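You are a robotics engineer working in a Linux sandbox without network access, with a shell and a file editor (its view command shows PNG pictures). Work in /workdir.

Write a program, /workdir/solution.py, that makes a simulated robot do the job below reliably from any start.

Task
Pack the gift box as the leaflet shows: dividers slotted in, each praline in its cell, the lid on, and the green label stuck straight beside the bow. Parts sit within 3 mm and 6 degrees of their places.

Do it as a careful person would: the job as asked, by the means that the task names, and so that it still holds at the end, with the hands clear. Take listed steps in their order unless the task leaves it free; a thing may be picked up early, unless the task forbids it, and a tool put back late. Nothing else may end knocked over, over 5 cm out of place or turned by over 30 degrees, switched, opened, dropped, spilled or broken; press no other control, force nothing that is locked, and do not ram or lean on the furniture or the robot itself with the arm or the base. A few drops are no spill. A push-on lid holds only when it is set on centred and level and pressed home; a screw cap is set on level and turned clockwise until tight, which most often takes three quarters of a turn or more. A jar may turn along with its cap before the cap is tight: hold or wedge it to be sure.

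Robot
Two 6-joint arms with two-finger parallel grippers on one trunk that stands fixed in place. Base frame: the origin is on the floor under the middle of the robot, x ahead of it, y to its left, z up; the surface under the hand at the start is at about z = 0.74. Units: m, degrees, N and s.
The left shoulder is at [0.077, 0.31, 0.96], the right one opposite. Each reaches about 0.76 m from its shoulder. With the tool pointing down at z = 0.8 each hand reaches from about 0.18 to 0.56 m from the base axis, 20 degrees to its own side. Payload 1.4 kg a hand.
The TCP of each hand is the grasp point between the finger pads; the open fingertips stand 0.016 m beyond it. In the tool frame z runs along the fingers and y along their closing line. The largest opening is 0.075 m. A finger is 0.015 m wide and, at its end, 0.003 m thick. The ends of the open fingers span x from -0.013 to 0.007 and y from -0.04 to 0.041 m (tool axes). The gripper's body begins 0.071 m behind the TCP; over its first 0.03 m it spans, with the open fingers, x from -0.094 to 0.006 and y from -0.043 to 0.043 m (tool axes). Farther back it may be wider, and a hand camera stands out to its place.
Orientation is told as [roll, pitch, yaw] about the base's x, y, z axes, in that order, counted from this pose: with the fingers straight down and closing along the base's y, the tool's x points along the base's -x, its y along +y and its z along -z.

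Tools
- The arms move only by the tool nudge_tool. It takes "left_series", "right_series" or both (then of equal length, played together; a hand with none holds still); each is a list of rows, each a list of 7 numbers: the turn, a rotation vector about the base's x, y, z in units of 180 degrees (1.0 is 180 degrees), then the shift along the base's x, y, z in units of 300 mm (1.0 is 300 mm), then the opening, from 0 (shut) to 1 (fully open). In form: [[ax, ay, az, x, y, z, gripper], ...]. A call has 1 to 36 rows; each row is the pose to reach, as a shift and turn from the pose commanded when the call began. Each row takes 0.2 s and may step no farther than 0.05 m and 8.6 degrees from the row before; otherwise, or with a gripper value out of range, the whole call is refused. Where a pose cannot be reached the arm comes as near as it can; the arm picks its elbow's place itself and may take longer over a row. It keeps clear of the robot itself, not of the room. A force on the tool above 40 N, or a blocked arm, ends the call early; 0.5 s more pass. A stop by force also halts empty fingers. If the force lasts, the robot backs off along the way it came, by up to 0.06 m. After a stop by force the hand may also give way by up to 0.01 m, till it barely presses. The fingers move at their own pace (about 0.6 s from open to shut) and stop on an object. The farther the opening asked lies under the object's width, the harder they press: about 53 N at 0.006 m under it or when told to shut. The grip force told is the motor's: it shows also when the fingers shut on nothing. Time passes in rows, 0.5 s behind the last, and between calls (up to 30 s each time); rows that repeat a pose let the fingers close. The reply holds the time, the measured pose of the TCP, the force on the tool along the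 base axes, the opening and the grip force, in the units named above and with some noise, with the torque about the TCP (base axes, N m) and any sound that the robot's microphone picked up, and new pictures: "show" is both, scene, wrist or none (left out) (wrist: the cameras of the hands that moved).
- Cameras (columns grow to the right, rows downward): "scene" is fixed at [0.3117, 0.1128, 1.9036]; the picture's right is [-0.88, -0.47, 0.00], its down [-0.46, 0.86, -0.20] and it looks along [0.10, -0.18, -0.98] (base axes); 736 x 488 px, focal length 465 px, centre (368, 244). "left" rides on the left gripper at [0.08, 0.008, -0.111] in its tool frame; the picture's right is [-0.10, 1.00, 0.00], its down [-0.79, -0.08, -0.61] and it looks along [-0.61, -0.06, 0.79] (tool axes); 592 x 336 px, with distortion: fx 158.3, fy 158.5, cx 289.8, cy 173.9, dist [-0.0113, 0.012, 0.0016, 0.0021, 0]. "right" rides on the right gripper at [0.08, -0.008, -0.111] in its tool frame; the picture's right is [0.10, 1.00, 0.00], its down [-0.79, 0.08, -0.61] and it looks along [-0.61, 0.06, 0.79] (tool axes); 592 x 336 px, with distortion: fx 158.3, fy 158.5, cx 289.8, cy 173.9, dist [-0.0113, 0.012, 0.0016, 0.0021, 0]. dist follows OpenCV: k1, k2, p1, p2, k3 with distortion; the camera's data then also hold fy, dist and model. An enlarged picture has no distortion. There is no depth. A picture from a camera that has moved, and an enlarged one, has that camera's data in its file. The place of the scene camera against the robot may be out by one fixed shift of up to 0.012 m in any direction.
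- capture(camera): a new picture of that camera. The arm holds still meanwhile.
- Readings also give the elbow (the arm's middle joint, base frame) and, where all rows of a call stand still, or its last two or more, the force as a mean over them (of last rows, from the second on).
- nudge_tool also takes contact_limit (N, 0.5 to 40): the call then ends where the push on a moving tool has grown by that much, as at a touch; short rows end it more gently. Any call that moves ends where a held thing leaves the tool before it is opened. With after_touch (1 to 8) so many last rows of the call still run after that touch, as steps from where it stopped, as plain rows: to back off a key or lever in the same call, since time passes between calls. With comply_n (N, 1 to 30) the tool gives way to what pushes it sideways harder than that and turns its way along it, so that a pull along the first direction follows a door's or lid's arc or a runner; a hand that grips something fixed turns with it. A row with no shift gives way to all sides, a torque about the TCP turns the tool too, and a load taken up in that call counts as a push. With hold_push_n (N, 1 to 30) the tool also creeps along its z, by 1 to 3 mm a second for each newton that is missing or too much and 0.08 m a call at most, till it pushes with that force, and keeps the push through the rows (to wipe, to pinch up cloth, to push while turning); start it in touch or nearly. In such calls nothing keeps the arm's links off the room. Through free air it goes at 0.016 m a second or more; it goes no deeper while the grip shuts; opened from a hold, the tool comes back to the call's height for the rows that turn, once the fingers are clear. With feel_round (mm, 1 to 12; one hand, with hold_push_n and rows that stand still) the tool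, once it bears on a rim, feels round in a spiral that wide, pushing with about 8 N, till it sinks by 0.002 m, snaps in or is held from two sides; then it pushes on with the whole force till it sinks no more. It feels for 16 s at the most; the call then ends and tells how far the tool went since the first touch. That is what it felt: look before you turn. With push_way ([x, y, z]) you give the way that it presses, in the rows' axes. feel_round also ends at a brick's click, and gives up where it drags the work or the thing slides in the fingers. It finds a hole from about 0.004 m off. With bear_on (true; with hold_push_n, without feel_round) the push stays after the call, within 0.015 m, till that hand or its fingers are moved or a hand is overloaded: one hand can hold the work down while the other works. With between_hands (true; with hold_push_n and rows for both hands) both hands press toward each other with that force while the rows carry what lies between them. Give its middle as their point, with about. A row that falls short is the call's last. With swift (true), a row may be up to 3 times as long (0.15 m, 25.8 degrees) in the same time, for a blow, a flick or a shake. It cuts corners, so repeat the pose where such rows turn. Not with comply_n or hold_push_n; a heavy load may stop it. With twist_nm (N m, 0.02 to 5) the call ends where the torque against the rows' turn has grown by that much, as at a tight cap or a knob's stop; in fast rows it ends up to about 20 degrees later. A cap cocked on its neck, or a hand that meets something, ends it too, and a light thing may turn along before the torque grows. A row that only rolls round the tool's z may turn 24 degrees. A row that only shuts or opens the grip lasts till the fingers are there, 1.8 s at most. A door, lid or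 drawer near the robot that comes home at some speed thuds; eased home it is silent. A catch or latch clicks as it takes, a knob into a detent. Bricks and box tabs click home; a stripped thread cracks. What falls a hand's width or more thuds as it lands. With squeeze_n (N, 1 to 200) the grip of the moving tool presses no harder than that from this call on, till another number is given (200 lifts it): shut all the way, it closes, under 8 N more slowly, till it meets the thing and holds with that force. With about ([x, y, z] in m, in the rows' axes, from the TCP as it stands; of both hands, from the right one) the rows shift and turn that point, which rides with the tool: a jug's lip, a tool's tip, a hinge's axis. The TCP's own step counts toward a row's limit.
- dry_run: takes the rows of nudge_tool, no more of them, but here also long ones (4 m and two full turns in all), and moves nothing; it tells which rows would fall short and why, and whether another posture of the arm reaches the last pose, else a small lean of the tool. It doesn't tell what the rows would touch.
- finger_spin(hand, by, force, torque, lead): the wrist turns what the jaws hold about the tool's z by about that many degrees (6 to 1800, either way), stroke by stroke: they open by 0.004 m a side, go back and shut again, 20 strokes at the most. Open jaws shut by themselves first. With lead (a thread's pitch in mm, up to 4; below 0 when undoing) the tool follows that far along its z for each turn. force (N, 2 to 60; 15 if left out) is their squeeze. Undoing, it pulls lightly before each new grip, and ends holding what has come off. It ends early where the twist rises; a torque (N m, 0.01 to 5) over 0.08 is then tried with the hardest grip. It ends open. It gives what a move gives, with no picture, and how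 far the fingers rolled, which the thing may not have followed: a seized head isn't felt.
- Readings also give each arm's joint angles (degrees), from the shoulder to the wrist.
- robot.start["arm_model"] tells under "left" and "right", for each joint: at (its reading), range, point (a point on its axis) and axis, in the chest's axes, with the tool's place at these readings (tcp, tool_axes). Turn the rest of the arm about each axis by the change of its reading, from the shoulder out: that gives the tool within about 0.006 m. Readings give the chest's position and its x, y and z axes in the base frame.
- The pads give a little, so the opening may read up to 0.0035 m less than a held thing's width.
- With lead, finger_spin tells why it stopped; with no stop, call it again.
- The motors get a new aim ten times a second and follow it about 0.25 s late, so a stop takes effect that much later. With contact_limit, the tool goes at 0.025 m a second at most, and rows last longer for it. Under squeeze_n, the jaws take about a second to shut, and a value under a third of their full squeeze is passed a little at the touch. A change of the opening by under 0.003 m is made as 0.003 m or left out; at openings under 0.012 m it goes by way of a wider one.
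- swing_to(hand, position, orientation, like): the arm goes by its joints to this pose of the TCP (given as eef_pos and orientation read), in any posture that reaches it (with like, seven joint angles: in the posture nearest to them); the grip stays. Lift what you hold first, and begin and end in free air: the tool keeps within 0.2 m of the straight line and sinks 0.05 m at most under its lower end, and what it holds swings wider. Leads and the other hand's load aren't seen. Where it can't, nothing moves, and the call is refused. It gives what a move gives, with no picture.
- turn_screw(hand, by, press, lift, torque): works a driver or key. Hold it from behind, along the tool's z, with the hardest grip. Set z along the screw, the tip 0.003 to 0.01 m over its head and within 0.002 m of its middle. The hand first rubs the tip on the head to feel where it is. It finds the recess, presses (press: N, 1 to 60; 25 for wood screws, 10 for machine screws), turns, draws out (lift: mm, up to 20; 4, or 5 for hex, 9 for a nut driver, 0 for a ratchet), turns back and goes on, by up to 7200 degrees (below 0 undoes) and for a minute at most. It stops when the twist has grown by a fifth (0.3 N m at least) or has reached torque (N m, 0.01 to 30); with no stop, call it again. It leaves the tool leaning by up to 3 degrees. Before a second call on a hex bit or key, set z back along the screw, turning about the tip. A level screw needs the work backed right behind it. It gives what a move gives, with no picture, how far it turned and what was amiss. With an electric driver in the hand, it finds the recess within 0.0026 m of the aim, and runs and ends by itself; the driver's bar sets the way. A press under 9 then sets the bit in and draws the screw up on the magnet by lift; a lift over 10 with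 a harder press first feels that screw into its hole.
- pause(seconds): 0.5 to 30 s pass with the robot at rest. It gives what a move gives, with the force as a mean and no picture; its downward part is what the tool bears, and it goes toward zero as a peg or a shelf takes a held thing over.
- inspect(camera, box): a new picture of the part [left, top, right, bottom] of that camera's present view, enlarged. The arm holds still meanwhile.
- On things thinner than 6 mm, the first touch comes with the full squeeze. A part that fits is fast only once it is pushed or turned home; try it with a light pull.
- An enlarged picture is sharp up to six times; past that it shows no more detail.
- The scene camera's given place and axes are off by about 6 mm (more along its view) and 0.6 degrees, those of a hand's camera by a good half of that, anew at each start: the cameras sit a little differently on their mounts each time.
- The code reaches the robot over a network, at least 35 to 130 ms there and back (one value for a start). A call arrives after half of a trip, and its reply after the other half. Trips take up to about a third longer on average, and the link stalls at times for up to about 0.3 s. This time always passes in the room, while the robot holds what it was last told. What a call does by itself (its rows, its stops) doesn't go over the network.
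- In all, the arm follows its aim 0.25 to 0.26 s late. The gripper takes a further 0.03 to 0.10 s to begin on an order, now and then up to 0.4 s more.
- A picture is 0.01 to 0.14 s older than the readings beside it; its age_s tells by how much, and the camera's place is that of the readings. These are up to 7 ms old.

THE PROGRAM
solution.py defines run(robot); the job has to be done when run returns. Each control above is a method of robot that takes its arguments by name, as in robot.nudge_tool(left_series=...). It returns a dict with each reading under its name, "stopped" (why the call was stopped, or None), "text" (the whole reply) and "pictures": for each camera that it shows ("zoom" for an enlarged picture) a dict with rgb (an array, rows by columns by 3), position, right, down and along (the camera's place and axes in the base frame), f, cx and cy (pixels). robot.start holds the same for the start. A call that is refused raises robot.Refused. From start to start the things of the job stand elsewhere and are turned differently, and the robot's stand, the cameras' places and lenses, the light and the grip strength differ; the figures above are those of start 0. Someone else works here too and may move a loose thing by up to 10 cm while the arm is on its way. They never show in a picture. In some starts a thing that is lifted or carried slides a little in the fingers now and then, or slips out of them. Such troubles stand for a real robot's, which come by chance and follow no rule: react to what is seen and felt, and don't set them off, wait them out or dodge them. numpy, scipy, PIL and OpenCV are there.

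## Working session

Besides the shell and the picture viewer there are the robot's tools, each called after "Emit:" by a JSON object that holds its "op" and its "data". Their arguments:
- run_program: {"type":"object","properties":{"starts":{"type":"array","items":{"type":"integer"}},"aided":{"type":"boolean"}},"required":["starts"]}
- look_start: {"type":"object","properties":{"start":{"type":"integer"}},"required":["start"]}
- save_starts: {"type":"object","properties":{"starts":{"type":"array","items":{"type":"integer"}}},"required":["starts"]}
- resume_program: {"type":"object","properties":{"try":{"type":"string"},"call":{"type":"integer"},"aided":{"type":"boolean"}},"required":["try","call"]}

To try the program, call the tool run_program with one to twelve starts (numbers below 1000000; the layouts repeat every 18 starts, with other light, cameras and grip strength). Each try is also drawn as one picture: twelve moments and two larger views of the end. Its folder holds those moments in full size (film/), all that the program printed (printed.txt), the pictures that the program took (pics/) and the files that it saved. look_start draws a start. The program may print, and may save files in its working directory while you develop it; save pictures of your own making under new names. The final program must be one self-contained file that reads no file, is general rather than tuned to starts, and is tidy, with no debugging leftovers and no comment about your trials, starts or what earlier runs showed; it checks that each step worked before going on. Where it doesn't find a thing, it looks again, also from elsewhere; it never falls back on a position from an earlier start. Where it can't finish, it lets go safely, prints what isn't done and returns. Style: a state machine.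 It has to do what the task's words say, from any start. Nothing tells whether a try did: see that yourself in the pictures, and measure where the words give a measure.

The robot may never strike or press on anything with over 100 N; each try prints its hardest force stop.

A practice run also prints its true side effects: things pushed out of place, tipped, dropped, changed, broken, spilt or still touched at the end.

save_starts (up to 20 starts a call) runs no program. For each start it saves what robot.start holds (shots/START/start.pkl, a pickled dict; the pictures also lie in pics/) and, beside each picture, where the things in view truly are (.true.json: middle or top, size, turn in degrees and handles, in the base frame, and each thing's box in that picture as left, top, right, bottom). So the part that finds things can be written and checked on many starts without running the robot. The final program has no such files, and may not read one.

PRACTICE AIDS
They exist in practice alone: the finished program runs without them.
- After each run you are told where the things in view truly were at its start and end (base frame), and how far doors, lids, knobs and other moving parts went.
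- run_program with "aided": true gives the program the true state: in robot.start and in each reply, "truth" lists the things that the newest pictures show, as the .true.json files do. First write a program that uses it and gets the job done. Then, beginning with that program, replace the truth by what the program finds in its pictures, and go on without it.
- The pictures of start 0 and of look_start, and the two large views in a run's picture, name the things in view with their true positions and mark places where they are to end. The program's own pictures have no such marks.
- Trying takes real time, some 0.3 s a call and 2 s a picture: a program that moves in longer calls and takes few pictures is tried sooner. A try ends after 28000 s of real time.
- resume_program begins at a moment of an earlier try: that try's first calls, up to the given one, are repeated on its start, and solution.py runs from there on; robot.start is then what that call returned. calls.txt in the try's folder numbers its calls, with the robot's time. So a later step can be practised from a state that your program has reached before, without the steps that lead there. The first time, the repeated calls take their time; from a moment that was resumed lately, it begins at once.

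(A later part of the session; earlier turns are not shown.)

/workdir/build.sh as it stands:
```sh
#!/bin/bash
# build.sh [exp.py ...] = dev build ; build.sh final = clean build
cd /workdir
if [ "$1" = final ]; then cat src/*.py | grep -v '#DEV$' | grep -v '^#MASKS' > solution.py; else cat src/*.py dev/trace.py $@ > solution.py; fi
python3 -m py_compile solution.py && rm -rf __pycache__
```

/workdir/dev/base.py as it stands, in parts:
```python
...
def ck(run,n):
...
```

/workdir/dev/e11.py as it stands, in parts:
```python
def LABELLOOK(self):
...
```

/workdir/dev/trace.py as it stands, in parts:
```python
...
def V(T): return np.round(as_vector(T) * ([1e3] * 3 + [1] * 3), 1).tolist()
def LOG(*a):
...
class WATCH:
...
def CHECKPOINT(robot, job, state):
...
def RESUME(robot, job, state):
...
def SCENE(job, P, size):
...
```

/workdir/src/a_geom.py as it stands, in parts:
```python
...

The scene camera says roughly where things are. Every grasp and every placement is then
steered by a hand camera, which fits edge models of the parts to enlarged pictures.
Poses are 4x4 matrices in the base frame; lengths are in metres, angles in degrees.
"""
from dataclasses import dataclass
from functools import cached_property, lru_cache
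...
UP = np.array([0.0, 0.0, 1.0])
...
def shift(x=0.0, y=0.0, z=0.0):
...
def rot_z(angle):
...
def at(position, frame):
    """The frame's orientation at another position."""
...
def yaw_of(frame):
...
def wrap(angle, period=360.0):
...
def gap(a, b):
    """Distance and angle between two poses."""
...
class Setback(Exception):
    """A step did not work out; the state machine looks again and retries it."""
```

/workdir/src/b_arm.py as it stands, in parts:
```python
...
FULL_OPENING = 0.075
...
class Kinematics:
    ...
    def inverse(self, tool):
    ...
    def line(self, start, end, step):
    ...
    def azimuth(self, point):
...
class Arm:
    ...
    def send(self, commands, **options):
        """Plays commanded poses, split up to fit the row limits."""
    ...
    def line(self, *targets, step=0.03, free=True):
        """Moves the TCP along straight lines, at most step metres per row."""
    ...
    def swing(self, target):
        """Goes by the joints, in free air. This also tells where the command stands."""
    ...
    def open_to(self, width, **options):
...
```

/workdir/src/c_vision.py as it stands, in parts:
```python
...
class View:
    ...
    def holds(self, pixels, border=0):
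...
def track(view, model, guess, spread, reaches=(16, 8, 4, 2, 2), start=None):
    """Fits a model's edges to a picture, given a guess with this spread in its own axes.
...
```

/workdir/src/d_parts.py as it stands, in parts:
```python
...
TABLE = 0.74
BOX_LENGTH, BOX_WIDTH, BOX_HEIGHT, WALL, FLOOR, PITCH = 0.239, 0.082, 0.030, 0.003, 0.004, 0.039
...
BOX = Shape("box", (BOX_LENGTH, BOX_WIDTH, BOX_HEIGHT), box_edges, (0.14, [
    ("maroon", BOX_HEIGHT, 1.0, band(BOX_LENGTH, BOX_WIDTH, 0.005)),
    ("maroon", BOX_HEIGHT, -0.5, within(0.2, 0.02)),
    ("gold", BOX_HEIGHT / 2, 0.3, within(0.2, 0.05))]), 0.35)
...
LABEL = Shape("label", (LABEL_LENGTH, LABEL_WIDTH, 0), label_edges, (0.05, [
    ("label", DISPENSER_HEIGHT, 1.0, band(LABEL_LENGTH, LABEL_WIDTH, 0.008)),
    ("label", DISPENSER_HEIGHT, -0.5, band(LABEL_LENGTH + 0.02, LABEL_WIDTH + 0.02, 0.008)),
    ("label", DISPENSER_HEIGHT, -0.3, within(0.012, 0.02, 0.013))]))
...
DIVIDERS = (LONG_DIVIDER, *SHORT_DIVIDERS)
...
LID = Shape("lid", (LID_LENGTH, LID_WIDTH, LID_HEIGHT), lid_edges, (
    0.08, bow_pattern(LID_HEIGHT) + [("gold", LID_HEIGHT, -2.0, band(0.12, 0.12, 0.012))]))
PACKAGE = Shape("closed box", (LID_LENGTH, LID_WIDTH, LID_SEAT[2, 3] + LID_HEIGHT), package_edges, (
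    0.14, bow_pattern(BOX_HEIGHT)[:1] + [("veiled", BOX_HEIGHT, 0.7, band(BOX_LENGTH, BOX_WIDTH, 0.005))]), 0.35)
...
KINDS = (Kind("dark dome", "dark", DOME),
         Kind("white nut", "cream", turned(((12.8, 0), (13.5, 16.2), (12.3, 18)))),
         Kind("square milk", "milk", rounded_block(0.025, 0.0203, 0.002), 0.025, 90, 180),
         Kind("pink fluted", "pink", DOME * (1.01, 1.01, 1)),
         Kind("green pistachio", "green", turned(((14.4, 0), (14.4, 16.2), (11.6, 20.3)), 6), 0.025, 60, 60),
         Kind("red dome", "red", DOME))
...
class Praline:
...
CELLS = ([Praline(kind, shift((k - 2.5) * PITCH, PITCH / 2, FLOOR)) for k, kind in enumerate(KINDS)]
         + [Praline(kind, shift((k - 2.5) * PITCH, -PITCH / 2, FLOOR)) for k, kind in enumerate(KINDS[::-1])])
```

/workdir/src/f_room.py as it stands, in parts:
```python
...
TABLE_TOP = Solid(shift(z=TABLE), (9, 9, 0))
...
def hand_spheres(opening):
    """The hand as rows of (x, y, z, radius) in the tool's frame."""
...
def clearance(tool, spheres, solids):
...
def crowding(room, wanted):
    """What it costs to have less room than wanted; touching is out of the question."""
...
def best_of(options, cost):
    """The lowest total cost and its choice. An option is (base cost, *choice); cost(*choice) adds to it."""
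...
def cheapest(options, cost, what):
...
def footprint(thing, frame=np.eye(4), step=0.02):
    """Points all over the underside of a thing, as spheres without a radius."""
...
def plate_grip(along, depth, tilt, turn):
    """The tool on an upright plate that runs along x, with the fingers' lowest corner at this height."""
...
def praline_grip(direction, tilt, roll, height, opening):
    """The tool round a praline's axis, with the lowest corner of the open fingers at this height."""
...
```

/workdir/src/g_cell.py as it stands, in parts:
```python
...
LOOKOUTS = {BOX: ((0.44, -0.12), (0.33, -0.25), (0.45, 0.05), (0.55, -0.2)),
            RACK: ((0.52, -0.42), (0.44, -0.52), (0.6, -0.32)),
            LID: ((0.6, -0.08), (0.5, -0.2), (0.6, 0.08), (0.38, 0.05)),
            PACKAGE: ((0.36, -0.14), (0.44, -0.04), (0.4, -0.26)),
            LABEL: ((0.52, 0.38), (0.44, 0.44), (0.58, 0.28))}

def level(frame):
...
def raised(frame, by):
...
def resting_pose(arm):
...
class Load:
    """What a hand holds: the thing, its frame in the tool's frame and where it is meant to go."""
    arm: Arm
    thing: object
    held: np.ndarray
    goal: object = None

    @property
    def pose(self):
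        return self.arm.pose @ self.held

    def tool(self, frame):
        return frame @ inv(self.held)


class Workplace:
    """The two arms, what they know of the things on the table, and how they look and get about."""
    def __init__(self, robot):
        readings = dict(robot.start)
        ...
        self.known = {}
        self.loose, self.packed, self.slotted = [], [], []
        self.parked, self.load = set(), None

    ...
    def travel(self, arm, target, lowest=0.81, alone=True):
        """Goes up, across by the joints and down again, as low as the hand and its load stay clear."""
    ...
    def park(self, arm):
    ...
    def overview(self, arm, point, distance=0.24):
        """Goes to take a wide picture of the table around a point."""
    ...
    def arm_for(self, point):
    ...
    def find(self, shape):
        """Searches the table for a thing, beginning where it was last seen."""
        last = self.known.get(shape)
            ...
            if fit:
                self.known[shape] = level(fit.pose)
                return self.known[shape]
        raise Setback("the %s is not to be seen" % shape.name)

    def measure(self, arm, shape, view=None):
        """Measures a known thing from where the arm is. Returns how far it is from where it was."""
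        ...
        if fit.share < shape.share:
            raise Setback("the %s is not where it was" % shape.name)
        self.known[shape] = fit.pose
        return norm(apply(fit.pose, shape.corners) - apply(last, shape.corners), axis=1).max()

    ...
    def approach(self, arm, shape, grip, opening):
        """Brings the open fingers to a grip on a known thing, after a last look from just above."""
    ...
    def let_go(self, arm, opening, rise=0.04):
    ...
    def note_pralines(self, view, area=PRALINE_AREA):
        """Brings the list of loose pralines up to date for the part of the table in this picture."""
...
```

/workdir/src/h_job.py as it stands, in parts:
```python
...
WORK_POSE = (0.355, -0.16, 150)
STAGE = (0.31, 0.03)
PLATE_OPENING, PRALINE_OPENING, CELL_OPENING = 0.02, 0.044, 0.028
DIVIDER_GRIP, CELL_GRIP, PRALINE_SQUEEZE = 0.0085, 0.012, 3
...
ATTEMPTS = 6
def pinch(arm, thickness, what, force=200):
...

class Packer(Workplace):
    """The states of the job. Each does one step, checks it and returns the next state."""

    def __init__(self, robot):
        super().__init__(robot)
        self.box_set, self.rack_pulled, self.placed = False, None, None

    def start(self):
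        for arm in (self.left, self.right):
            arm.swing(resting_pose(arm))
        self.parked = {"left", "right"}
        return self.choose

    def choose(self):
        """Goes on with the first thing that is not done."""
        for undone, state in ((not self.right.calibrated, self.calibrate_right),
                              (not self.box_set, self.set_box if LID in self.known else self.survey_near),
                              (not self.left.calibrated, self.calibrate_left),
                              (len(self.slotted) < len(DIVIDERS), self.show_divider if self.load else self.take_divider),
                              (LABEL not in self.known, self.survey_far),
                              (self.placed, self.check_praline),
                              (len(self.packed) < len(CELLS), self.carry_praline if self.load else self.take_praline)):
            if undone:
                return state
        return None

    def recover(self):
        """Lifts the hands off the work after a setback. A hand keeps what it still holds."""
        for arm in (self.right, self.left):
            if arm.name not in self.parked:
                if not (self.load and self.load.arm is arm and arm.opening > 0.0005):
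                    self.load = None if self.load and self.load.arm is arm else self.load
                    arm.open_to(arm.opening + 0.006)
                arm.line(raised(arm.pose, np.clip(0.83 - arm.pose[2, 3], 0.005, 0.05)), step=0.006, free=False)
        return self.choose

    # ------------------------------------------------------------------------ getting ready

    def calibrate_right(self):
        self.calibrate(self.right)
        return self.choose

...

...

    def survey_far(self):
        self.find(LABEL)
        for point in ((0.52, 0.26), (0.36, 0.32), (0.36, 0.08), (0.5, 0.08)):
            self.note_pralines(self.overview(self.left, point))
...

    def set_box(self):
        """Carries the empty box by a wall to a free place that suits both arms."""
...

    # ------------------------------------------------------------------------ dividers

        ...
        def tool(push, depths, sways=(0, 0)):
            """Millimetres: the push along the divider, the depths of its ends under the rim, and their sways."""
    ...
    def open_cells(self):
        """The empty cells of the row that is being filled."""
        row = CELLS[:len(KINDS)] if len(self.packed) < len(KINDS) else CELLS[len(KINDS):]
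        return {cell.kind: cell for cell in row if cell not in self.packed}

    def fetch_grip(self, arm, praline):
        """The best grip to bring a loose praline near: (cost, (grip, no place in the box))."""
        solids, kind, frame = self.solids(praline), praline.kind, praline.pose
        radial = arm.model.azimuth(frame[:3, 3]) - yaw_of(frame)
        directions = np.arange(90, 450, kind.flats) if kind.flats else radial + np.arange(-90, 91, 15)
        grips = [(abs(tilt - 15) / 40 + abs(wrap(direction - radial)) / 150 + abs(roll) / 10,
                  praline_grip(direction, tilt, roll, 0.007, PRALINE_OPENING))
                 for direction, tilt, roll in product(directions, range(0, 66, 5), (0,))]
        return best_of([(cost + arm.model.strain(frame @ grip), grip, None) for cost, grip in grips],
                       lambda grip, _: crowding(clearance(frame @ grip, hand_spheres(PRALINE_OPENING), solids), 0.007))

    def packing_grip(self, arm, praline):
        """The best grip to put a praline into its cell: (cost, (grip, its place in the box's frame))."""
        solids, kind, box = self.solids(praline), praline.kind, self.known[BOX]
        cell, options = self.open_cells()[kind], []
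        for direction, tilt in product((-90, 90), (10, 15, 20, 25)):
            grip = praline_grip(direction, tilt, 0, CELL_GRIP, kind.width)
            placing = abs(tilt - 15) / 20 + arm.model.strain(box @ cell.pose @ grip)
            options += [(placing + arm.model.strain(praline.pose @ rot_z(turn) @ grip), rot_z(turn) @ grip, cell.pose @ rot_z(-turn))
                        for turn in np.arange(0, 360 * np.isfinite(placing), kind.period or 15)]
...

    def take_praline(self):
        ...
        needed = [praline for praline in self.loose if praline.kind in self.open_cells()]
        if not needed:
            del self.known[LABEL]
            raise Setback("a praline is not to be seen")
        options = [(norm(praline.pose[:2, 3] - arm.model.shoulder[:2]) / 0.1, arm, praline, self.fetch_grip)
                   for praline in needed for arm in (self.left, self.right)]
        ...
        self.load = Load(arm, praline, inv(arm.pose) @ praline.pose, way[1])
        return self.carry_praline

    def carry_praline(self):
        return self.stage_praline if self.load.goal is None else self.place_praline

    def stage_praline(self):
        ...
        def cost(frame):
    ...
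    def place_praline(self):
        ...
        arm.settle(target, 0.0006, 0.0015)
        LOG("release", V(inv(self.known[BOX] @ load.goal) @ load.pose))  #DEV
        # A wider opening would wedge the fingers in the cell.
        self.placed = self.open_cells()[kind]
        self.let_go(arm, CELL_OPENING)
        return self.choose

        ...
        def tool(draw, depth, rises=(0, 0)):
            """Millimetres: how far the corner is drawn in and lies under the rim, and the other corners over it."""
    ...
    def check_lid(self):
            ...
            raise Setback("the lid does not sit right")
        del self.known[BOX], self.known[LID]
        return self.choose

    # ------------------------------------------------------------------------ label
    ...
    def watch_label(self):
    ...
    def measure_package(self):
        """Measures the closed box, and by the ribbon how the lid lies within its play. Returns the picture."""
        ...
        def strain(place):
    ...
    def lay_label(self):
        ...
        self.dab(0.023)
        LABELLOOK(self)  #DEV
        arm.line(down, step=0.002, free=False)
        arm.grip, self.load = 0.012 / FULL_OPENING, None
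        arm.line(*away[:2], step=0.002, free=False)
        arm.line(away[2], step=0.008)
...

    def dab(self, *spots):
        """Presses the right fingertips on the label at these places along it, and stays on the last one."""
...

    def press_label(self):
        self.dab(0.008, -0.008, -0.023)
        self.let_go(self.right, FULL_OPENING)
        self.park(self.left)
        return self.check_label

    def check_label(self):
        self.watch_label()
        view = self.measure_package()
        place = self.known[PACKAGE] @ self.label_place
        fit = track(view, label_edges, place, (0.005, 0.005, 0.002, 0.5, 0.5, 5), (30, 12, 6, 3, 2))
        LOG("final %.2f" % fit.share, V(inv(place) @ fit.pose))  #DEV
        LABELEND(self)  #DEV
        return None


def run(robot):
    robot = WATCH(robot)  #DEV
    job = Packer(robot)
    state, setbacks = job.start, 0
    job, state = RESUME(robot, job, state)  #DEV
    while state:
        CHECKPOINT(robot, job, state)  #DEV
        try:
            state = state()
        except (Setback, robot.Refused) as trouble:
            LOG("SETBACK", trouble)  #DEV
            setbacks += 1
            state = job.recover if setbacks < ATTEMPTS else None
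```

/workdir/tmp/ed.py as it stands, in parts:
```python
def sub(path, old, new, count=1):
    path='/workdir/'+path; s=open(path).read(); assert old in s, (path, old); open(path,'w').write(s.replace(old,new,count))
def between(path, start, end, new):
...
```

```bash
cd /workdir; cat > tmp/e.py <<'E'
exec(open('/workdir/tmp/ed.py').read())
H='src/h_job.py'; G='src/g_cell.py'
sub('src/a_geom.py','''The scene camera says roughly where things are. Every grasp and every placement is then
steered by a hand camera, which fits edge models of the parts to enlarged pictures.
''','''The hand cameras find everything and steer every grasp and placement: edge models of the parts
are fitted to enlarged pictures. The right hand packs; the left one fetches and brings the label.
''')
sub(G,'''    goal: object = None

    @property
    def pose(self):''','''    goal: object = None

    def __post_init__(self):
        self.width = self.arm.opening

    @property
    def present(self):
        return self.arm.grip == 0 and self.arm.opening > 0.6 * self.width - 0.0003

    @property
    def pose(self):''')
between(H,'class Packer(Workplace):','    # ------------------------------------------------------------------------ getting ready','''class Packer(Workplace):
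    """The states of the job. Each does one step, checks it and returns the next state."""

    def __init__(self, robot):
        super().__init__(robot)
        self.box_place = self.rack_pulled = self.placed = self.label_place = self.lost_at = None
        self.closed = self.labelled = False

    def undone(self):
        """The steps of the leaflet that are still to do."""
        steps = [("slot in a divider", divider in self.slotted) for divider in DIVIDERS]
        steps += [("pack a %s praline" % cell.kind.name, cell in self.packed) for cell in CELLS]
        steps += [("put the lid on", self.closed), ("stick the label on", self.labelled)]
        return [step for step, done in steps if not done]

    def start(self):
        for arm in (self.left, self.right):
            arm.swing(resting_pose(arm))
        self.parked = {"left", "right"}
        return self.choose

    def choose(self):
        """Goes on with what a hand holds, or else with the first thing that is not done."""
        if self.load:
            carriers = {BOX: self.set_box, LID: self.set_lid, LABEL: self.aim_label}
            carriers.update(dict.fromkeys(DIVIDERS, self.show_divider))
            return carriers.get(self.load.thing, self.place_praline if self.load.goal is not None else self.stage_praline)
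        for wanted, state in ((not self.right.calibrated, self.calibrate_right),
                              (LID not in self.known and not self.closed, self.survey_near),
                              (self.placed, self.check_praline),
                              (PACKAGE in self.known and not self.closed, self.check_lid),
                              (self.box_astray(), self.take_box),
                              (not self.left.calibrated, self.calibrate_left),
                              (len(self.slotted) < len(DIVIDERS), self.take_divider),
                              (LABEL not in self.known and not self.closed, self.survey_far),
                              (len(self.packed) < len(CELLS), self.take_praline),
                              (not self.closed, self.take_lid),
                              (not self.labelled, self.take_label if self.label_place is None else self.press_label)):
            if wanted:
                return state
        return self.finish

    def recover(self):
        """Lifts the hands off the work after a setback. A hand keeps what it still holds."""
        for arm in (self.right, self.left):
            if arm.name in self.parked:
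                continue
            arm.send([arm.command] * 4)
            if self.load and self.load.arm is arm and not self.load.present:
                self.load, self.lost_at = None, self.load.pose[:3, 3]
            if arm.grip == 0 and not (self.load and self.load.arm is arm):
                arm.open_to(arm.opening + 0.004)
            arm.line(raised(arm.pose, np.clip(0.83 - arm.pose[2, 3], 0.005, 0.05)), step=0.006, free=False)
        return self.choose

    def finish(self):
        """Sets down what a hand still holds, clears the hands away and tells what is not done."""
        if self.load:
            load, self.load = self.load, None
            spot = self.free_spot(load)
            self.travel(load.arm, load.tool(raised(spot, 0.02)))
            load.arm.line(load.tool(spot), step=0.004, free=False)
            self.let_go(load.arm, load.width + 0.012)
        for arm in (self.right, self.left):
            self.park(arm)

    def free_spot(self, load):
        """A place on the table with room for what a hand holds."""
        solids, arm = self.solids(load.thing), load.arm
        frames = [(np.hypot(x - load.pose[0, 3], y - load.pose[1, 3]), at((x, y, TABLE), level(load.pose)))
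                  for x, y in product(np.arange(0.25, 0.6, 0.04), np.arange(-0.4, 0.45, 0.04))]
        return cheapest(frames, lambda frame: self.cost(arm, load.tool(raised(frame, 0.01)), PLATE_OPENING, solids[1:])
                        + crowding(clearance(frame, footprint(load.thing), solids[1:]), 0.02), "set the part down")

''')
between(H,'    def set_box(self):','    # ------------------------------------------------------------------------ dividers','''    def box_astray(self):
        """Whether the open box is still to be brought to its working place, or has left it."""
        if self.box_place is None or BOX not in self.known:
            return not self.closed
        distance, angle = gap(self.known[BOX], self.box_place)
        return distance > 0.035 or angle > 12

    def take_box(self):
        """Takes the box by a wall to carry it to a free place that suits both arms."""
        arm, box, solids = self.right, self.known[BOX], self.solids(BOX)
        x, y, yaw = WORK_POSE
        places = [(norm([dx / 0.04, dy / 0.05, turn / 20]) ** 2, pose((x + dx, y + dy, TABLE), UP * (yaw + turn)))
                  for dx, dy, turn in product(np.arange(-0.015, 0.05, 0.015), np.arange(-0.06, 0.1, 0.015), range(-10, 31, 10))]
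        obstacles = self.solids(BOX, *self.packed)[1:]
        place = cheapest(places, lambda frame: 3 * crowding(clearance(frame, footprint(BOX), obstacles), 0.05),
                         "find room for the box")
        spots, depth = ((0,), 0.007) if self.slotted else ((-PITCH / 2, PITCH / 2), 0.012)
        grips = [(tilt / 60, shift(y=side * (BOX_WIDTH - WALL) / 2) @ plate_grip(along, BOX_HEIGHT - depth, tilt, turn), place @ rot_z(flip))
                 for side, along, tilt, turn, flip in product((-1, 1), spots, range(0, 41, 10), (0, 180), (0,) if self.slotted else (0, 180))]
        grip, goal = cheapest(grips, lambda grip, goal: sum(self.cost(arm, frame @ grip, WALL_OPENING, solids, 0.004)
                                                            for frame in (box, goal)), "take the box")
        self.approach(arm, BOX, grip, WALL_OPENING)
        pinch(arm, WALL, "box")
        self.load, self.box_place = Load(arm, BOX, inv(grip), goal), place
        return self.set_box

    def set_box(self):
        arm, load = self.right, self.load
        self.travel(arm, load.tool(raised(load.goal, 0.012)), 0.79)
        self.known[BOX] = load.pose
        self.measure(arm, BOX)
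        arm.line(load.goal @ inv(self.known[BOX]) @ arm.pose, step=0.004, free=False)
        self.known[BOX] = self.box_place
        self.let_go(arm, WALL_OPENING)
        self.measure(arm, BOX)
        return self.choose

''')
sub(H,'PLATE_OPENING, PRALINE_OPENING, CELL_OPENING = 0.02, 0.044, 0.028','WALL_OPENING, PLATE_OPENING, PRALINE_OPENING, CELL_OPENING = 0.016, 0.02, 0.044, 0.028')
between(H,'    def fetch_grip(self','    def packing_grip','''    def fetch_grip(self, arm, praline):
        """The best grip to bring a loose praline near: (cost, (grip, no place in the box)).

        For the longest reach the hand leans far over and rolls its camera away from the table.
        """
        solids, kind, frame = self.solids(praline), praline.kind, praline.pose
        radial = arm.model.azimuth(frame[:3, 3]) - yaw_of(frame)
        directions = np.arange(90, 450, kind.flats) if kind.flats else radial + np.arange(-90, 91, 15)
        leans = [(tilt, 0, 0.007) for tilt in range(0, 56, 5)]
        if norm(frame[:2, 3] - arm.model.shoulder[:2]) > 0.62:
            directions = directions[np.abs(wrap(directions - radial)) < 50]
            leans += product(range(42, 67, 3), range(-50, 51, 10), (0.004, 0.01))
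        grips = [(abs(tilt - 15) / 40 + abs(wrap(direction - radial)) / 150 + abs(roll) / 25 + (height > 0.008) * abs(roll) / 50,
                  praline_grip(direction, tilt, roll, height, PRALINE_OPENING))
                 for direction, (tilt, roll, height) in product(directions, leans)]
        return best_of([(cost + arm.model.strain(frame @ grip), grip, None) for cost, grip in grips],
                       lambda grip, _: crowding(clearance(frame @ grip, hand_spheres(PRALINE_OPENING), solids), 0.007))

''')
sub(H,'''        if not needed:
            del self.known[LABEL]
            raise Setback("a praline is not to be seen")
''','''        if not needed:
            return self.search_praline
''')
sub(H,'''        return self.carry_praline

    def carry_praline(self):
        return self.stage_praline if self.load.goal is None else self.place_praline
''','''        return self.choose

    def search_praline(self):
        """Looks all over the table for a missing praline, first where a hand last lost something."""
        for point in ([] if self.lost_at is None else [self.lost_at]) + list(LOOKOUTS[Praline]):
            self.note_pralines(self.overview(self.arm_for(point), point))
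            if any(praline.kind in self.open_cells() for praline in self.loose):
                return self.take_praline
        raise Setback("a praline is not to be seen")
''')
sub(G,'''            LABEL: ((0.52, 0.38), (0.44, 0.44), (0.58, 0.28))}''','''            LABEL: ((0.52, 0.38), (0.44, 0.44), (0.58, 0.28)),
            Praline: ((0.52, 0.26), (0.36, 0.32), (0.36, 0.08), (0.5, 0.08), (0.66, 0.2), (0.6, 0.0),
                      (0.46, 0.0), (0.3, -0.03), (0.46, -0.2), (0.28, -0.25), (0.26, 0.18), (0.6, 0.4))}''')
sub(H,'for point in ((0.52, 0.26), (0.36, 0.32), (0.36, 0.08), (0.5, 0.08)):','for point in LOOKOUTS[Praline][:4]:')
sub(H,'''        del self.known[BOX], self.known[LID]
''','''        del self.known[BOX], self.known[LID]
        self.closed = True
''')
sub(H,'''        LABELLOOK(self)  #DEV
''','')
between(H,'    def press_label(self):',None,'''    def press_label(self):
        arm = self.right
        self.dab(0.008, -0.008, -0.023)
        arm.line(raised(arm.pose, 0.015), raised(arm.pose, 0.04), step=0.008)
        arm.grip = 1.0
        self.park(self.left)
        return self.check_label

    def check_label(self):
        self.watch_label()
        view = self.measure_package()
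        place = self.known[PACKAGE] @ self.label_place
        fit = track(view, label_edges, place, (0.005, 0.005, 0.002, 0.5, 0.5, 5), (30, 12, 6, 3, 2))
        LOG("final %.2f" % fit.share, V(inv(place) @ fit.pose))  #DEV
        FINAL(self)  #DEV
        distance, angle = gap(place, fit.pose)
        if fit.share < LABEL.share:
            raise Setback("the label is not seen on the lid")
        if distance > 0.003 or angle > 6:
            print("The label is stuck %.1f mm and %.0f degrees off its place." % (distance * 1e3, angle))
        self.labelled = True
        return self.choose


def run(robot):
    robot = WATCH(robot)  #DEV
    job = Packer(robot)
    state, setbacks = job.start, Counter()
    job, state = RESUME(robot, job, state)  #DEV
    while state:
        CHECKPOINT(robot, job, state)  #DEV
        try:
            state = state()
        except (Setback, robot.Refused) as trouble:
            LOG("SETBACK", trouble)  #DEV
            stage = len(job.undone())
            setbacks[stage] += 1
            if setbacks[stage] == ATTEMPTS:
                print("Giving up:", trouble)
            state = job.recover if setbacks[stage] < ATTEMPTS else job.finish if setbacks[stage] < ATTEMPTS + 2 else None
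    print("Not done: " + ", ".join(job.undone()) if job.undone() else "The gift box is packed.")
''')
sub('src/a_geom.py','from dataclasses import dataclass','from collections import Counter\nfrom dataclasses import dataclass')
sub(H,'''        if len(self.packed) < len(KINDS) else''','''        if len(self.packed) < len(KINDS) else''') if False else None
E
python3 tmp/e.py; cat >> dev/trace.py <<'E'
def FINAL(self):
    SCENE(self, self.known[PACKAGE][:3, 3], .25)
E
grep -n "label_place" src/h_job.py
```

```text
25:        self.box_place = self.rack_pulled = self.placed = self.label_place = self.lost_at = None
57:                              (not self.labelled, self.take_label if self.label_place is None else self.press_label)):
481:        far = self.known[PACKAGE] @ self.label_place @ LABEL_FRONT
485:        point = apply(self.known[PACKAGE] @ self.label_place, (0.015, 0, 0))
504:            self.label_place = place
506:        self.label_place = cheapest([(0, rot_z(flip) @ LABEL_PLACE) for flip in (0, 180)], strain, "bring the label to the lid")
517:            off = inv(self.known[PACKAGE] @ self.label_place @ LABEL_FRONT) @ load.pose @ LABEL_FRONT
530:            far = self.known[PACKAGE] @ self.label_place @ LABEL_FRONT
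550:        arm, place = self.right, self.known[PACKAGE] @ self.label_place
572:        place = self.known[PACKAGE] @ self.label_place
```

```bash
cd /workdir; cat > tmp/e.py <<'E'
exec(open('/workdir/tmp/ed.py').read())
H='src/h_job.py'; G='src/g_cell.py'
sub(H,'self.closed = self.labelled = False','self.closed = self.label_laid = self.labelled = False')
sub(H,'self.take_label if self.label_place is None else self.press_label','self.press_label if self.label_laid else self.take_label')
sub(H,'''        arm.grip, self.load = 0.012 / FULL_OPENING, None
''','''        arm.grip, self.load, self.label_laid = 0.012 / FULL_OPENING, None, True
''')
sub(H,'''        if self.load:
            carriers''','''        if self.missing and not (self.load and self.load.thing is self.missing):
            return self.look_again
        if self.load:
            carriers''')
sub(H,'''    def finish(self):''','''    def look_again(self):
        self.find(self.missing)
        return self.choose

    def finish(self):''')
sub(H,'''            load, self.load = self.load, None
            spot = self.free_spot(load)
''','''            load, spot = self.load, self.free_spot(self.load)
''')
sub(G,'self.parked, self.load = set(), None','self.parked, self.load, self.missing = set(), None, None')
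sub(G,'''                self.known[shape] = level(fit.pose)
''','''                self.known[shape], self.missing = level(fit.pose), None
''')
sub(G,'''            raise Setback("the %s is not where it was" % shape.name)
        self.known[shape] = fit.pose
''','''            self.missing = shape
            raise Setback("the %s is not where it was" % shape.name)
        self.known[shape], self.missing = fit.pose, None
''')
sub(H,'''        LOG("release", V(inv(self.known[BOX] @ load.goal) @ load.pose))  #DEV
''','''        LOG("release", V(inv(self.known[BOX] @ load.goal) @ load.pose))  #DEV
        if gap(arm.pose, target)[0] > 0.005:
            raise Setback("the %s praline does not go into its cell" % kind.name)
''')
E
python3 tmp/e.py; ./build.sh; mv dev/resume.txt dev/resume.old; cat > tmp/q.py <<'E'
exec(open('/workdir/dev/base.py').read())
j=ck('021',293); j.box_place=j.known[BOX]
t=time.time()
for d in (.6,.64,.67,.7,.715,.73,.74,.75):
  for kind in (KINDS[1],KINDS[4]):
    j.loose=[]; p=Praline(kind,pose(j.left.model.shoulder*[1,1,0]+[d*.98,-d*.199,TABLE],UP*17)); t=time.time()
    c,w=j.fetch_grip(j.left,p)
    if w: T=p.pose@w[0]; print(d,kind.name,round(c,2),'tilt',np.degrees(np.arccos(-T[2,2])).round(),'slope',np.degrees(np.arcsin(T[2,1])).round(),j.left.model.inverse(T).round(),round(clearance(T,hand_spheres(.044),[TABLE_TOP]),4),round(time.time()-t,2))
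    else: print(d,kind.name,None)
E
python3 tmp/q.py
```

```text
0.6 white nut 0.49 tilt 30.0 slope 0.0 [11. 70. 49. 31. 90.  0.] 0.007 0.13
0.6 green pistachio 0.5 tilt 30.0 slope 0.0 [11. 70. 49. 31. 89. -1.] 0.007 0.06
0.64 white nut 0.71 tilt 42.0 slope 0.0 [11. 70. 55. 14. 90.  0.] 0.01 1.1
0.64 green pistachio 0.72 tilt 42.0 slope 0.0 [11. 70. 55. 14. 89. -1.] 0.01 0.16
0.67 white nut 0.92 tilt 50.0 slope 0.0 [11. 73. 54.  4. 90. -0.] 0.007 1.02
0.67 green pistachio 0.93 tilt 50.0 slope 0.0 [11. 73. 54.  4. 89. -1.] 0.007 0.16
0.7 white nut 1.33 tilt 54.0 slope 0.0 [11. 80. 40.  5. 90. -0.] 0.0062 1.16
0.7 green pistachio 1.34 tilt 54.0 slope 0.0 [11. 80. 40.  6. 89. -1.] 0.0062 0.18
0.715 white nut 2.7 tilt 57.0 slope 17.0 [ 13.  83.  35.   4.  91. -19.] 0.0092 1.4
0.715 green pistachio 2.69 tilt 57.0 slope 17.0 [ 13.  83.  36.   4.  90. -20.] 0.0092 0.24
0.73 white nut 3.69 tilt 60.0 slope 26.0 [ 14.  88.  27.   5.  92. -29.] 0.0098 1.28
0.73 green pistachio 3.65 tilt 60.0 slope 26.0 [ 13.  88.  28.   4.  90. -30.] 0.0098 0.24
0.74 white nut 4.35 tilt 63.0 slope -35.0 [ 12.  90.  28.   0. 104.  47.] 0.004 1.09
0.74 green pistachio 4.41 tilt 63.0 slope 35.0 [ 14.  90.  26.   1.  91. -40.] 0.01 0.2
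0.75 white nut 4.91 tilt 66.0 slope 44.0 [ 11.  92.  26.  -4.  76. -56.] 0.004 0.99
0.75 green pistachio None
```

Emit:
{"op": "run_program", "data": {"starts": [22,13]}}

```text
start 22: the program ran to its end; ended at 1332 s after 542 calls; force stops 0; side effects: none; picture: runs/029_start22/film.png
truly, at the start (base frame, m): praline box middle [0.536, -0.131, 0.756], turned 92.0 degrees; long divider middle [0.512, -0.485, 0.752], turned -114.0 degrees; short divider middle [0.477, -0.36, 0.752], turned -24.0 degrees; short divider middle [0.457, -0.406, 0.752], turned -24.0 degrees; short divider middle [0.436, -0.451, 0.752], turned -24.0 degrees; short divider middle [0.416, -0.497, 0.752], turned -24.0 degrees; short divider middle [0.396, -0.543, 0.752], turned -24.0 degrees; dark dome praline middle [0.415, 0.138, 0.751], turned 0.0 degrees; dark dome praline middle [0.433, -0.02, 0.751], turned -58.0 degrees; white nut praline middle [0.789, 0.172, 0.749], turned -41.0 degrees; white nut praline middle [0.66, 0.181, 0.754], turned 38.0 degrees; square milk praline middle [0.418, 0.275, 0.75], turned 101.0 degrees; square milk praline middle [0.52, 0.194, 0.755], turned -121.0 degrees; pink fluted praline middle [0.595, 0.102, 0.756], turned -90.0 degrees; pink fluted praline middle [0.595, 0.045, 0.756], turned -90.0 degrees; green pistachio praline middle [0.715, 0.138, 0.75], turned -19.0 degrees
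truly, at the end (base frame, m): praline box middle [0.354, -0.166, 0.756], turned -31.0 degrees; long divider middle [0.354, -0.166, 0.753], turned -31.0 degrees; short divider middle [0.422, -0.206, 0.753], turned 59.0 degrees; short divider middle [0.387, -0.186, 0.753], turned 59.0 degrees; short divider middle [0.354, -0.165, 0.753], turned 59.0 degrees; short divider middle [0.321, -0.146, 0.752], turned 59.0 degrees; short divider middle [0.287, -0.126, 0.752], turned 59.0 degrees; dark dome praline middle [0.427, -0.234, 0.756], turned -15.0 degrees; dark dome praline middle [0.279, -0.101, 0.755], turned -29.0 degrees; white nut praline middle [0.789, 0.172, 0.749], turned -41.0 degrees; white nut praline middle [0.394, -0.213, 0.754], turned 5.0 degrees; square milk praline middle [0.36, -0.195, 0.755], turned -31.0 degrees; square milk praline middle [0.345, -0.141, 0.755], turned 150.0 degrees; pink fluted praline middle [0.327, -0.175, 0.755], turned -104.0 degrees; pink fluted praline middle [0.379, -0.16, 0.755], turned -106.0 degrees; green pistachio praline middle [0.718, 0.132, 0.75], turned -15.0 degrees
Giving up: the green pistachio praline is not where it was
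Not done: pack a green pistachio praline, pack a white nut praline, put the lid on, stick the label on

start 13: the program ran to its end; ended at 2105 s after 887 calls; force stops 0; side effects: none; picture: runs/029_start13/film.png
truly, at the start (base frame, m): praline box middle [0.435, -0.001, 0.756], turned -26.0 degrees; long divider middle [0.616, -0.327, 0.752], turned -94.0 degrees; short divider middle [0.539, -0.222, 0.752], turned -4.0 degrees; short divider middle [0.536, -0.272, 0.752], turned -4.0 degrees; short divider middle [0.533, -0.321, 0.752], turned -4.0 degrees; short divider middle [0.53, -0.371, 0.752], turned -4.0 degrees; short divider middle [0.527, -0.421, 0.752], turned -4.0 degrees; dark dome praline middle [0.421, 0.243, 0.751], turned 61.0 degrees; dark dome praline middle [0.393, 0.15, 0.751], turned 163.0 degrees; white nut praline middle [0.685, 0.385, 0.749], turned 125.0 degrees; white nut praline middle [0.668, 0.291, 0.749], turned 8.0 degrees; square milk praline middle [0.354, 0.475, 0.75], turned -49.0 degrees; square milk praline middle [0.488, 0.308, 0.755], turned -90.0 degrees; pink fluted praline middle [0.545, 0.251, 0.756], turned -90.0 degrees; pink fluted praline middle [0.545, 0.194, 0.756], turned -90.0 degrees; green pistachio praline middle [0.602, 0.252, 0.755], turned -90.0 degrees
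truly, at the end (base frame, m): praline box middle [0.375, -0.098, 0.756], turned -51.0 degrees; long divider middle [0.374, -0.098, 0.753], turned 129.0 degrees; short divider middle [0.424, -0.159, 0.753], turned 39.0 degrees; short divider middle [0.4, -0.129, 0.753], turned 39.0 degrees; short divider middle [0.375, -0.098, 0.753], turned 39.0 degrees; short divider middle [0.35, -0.068, 0.753], turned 39.0 degrees; short divider middle [0.325, -0.037, 0.752], turned 39.0 degrees; dark dome praline middle [0.418, -0.187, 0.756], turned 10.0 degrees; dark dome praline middle [0.326, -0.012, 0.755], turned 127.0 degrees; white nut praline middle [0.353, -0.041, 0.754], turned 58.0 degrees; white nut praline middle [0.395, -0.157, 0.754], turned -44.0 degrees; square milk praline middle [0.369, -0.128, 0.755], turned 129.0 degrees; square milk praline middle [0.375, -0.072, 0.755], turned 129.0 degrees; pink fluted praline middle [0.401, -0.102, 0.756], turned -142.0 degrees; pink fluted praline middle [0.346, -0.097, 0.755], turned -141.0 degrees; green pistachio praline middle [0.322, -0.066, 0.755], turned -170.0 degrees
The gift box is packed.
```

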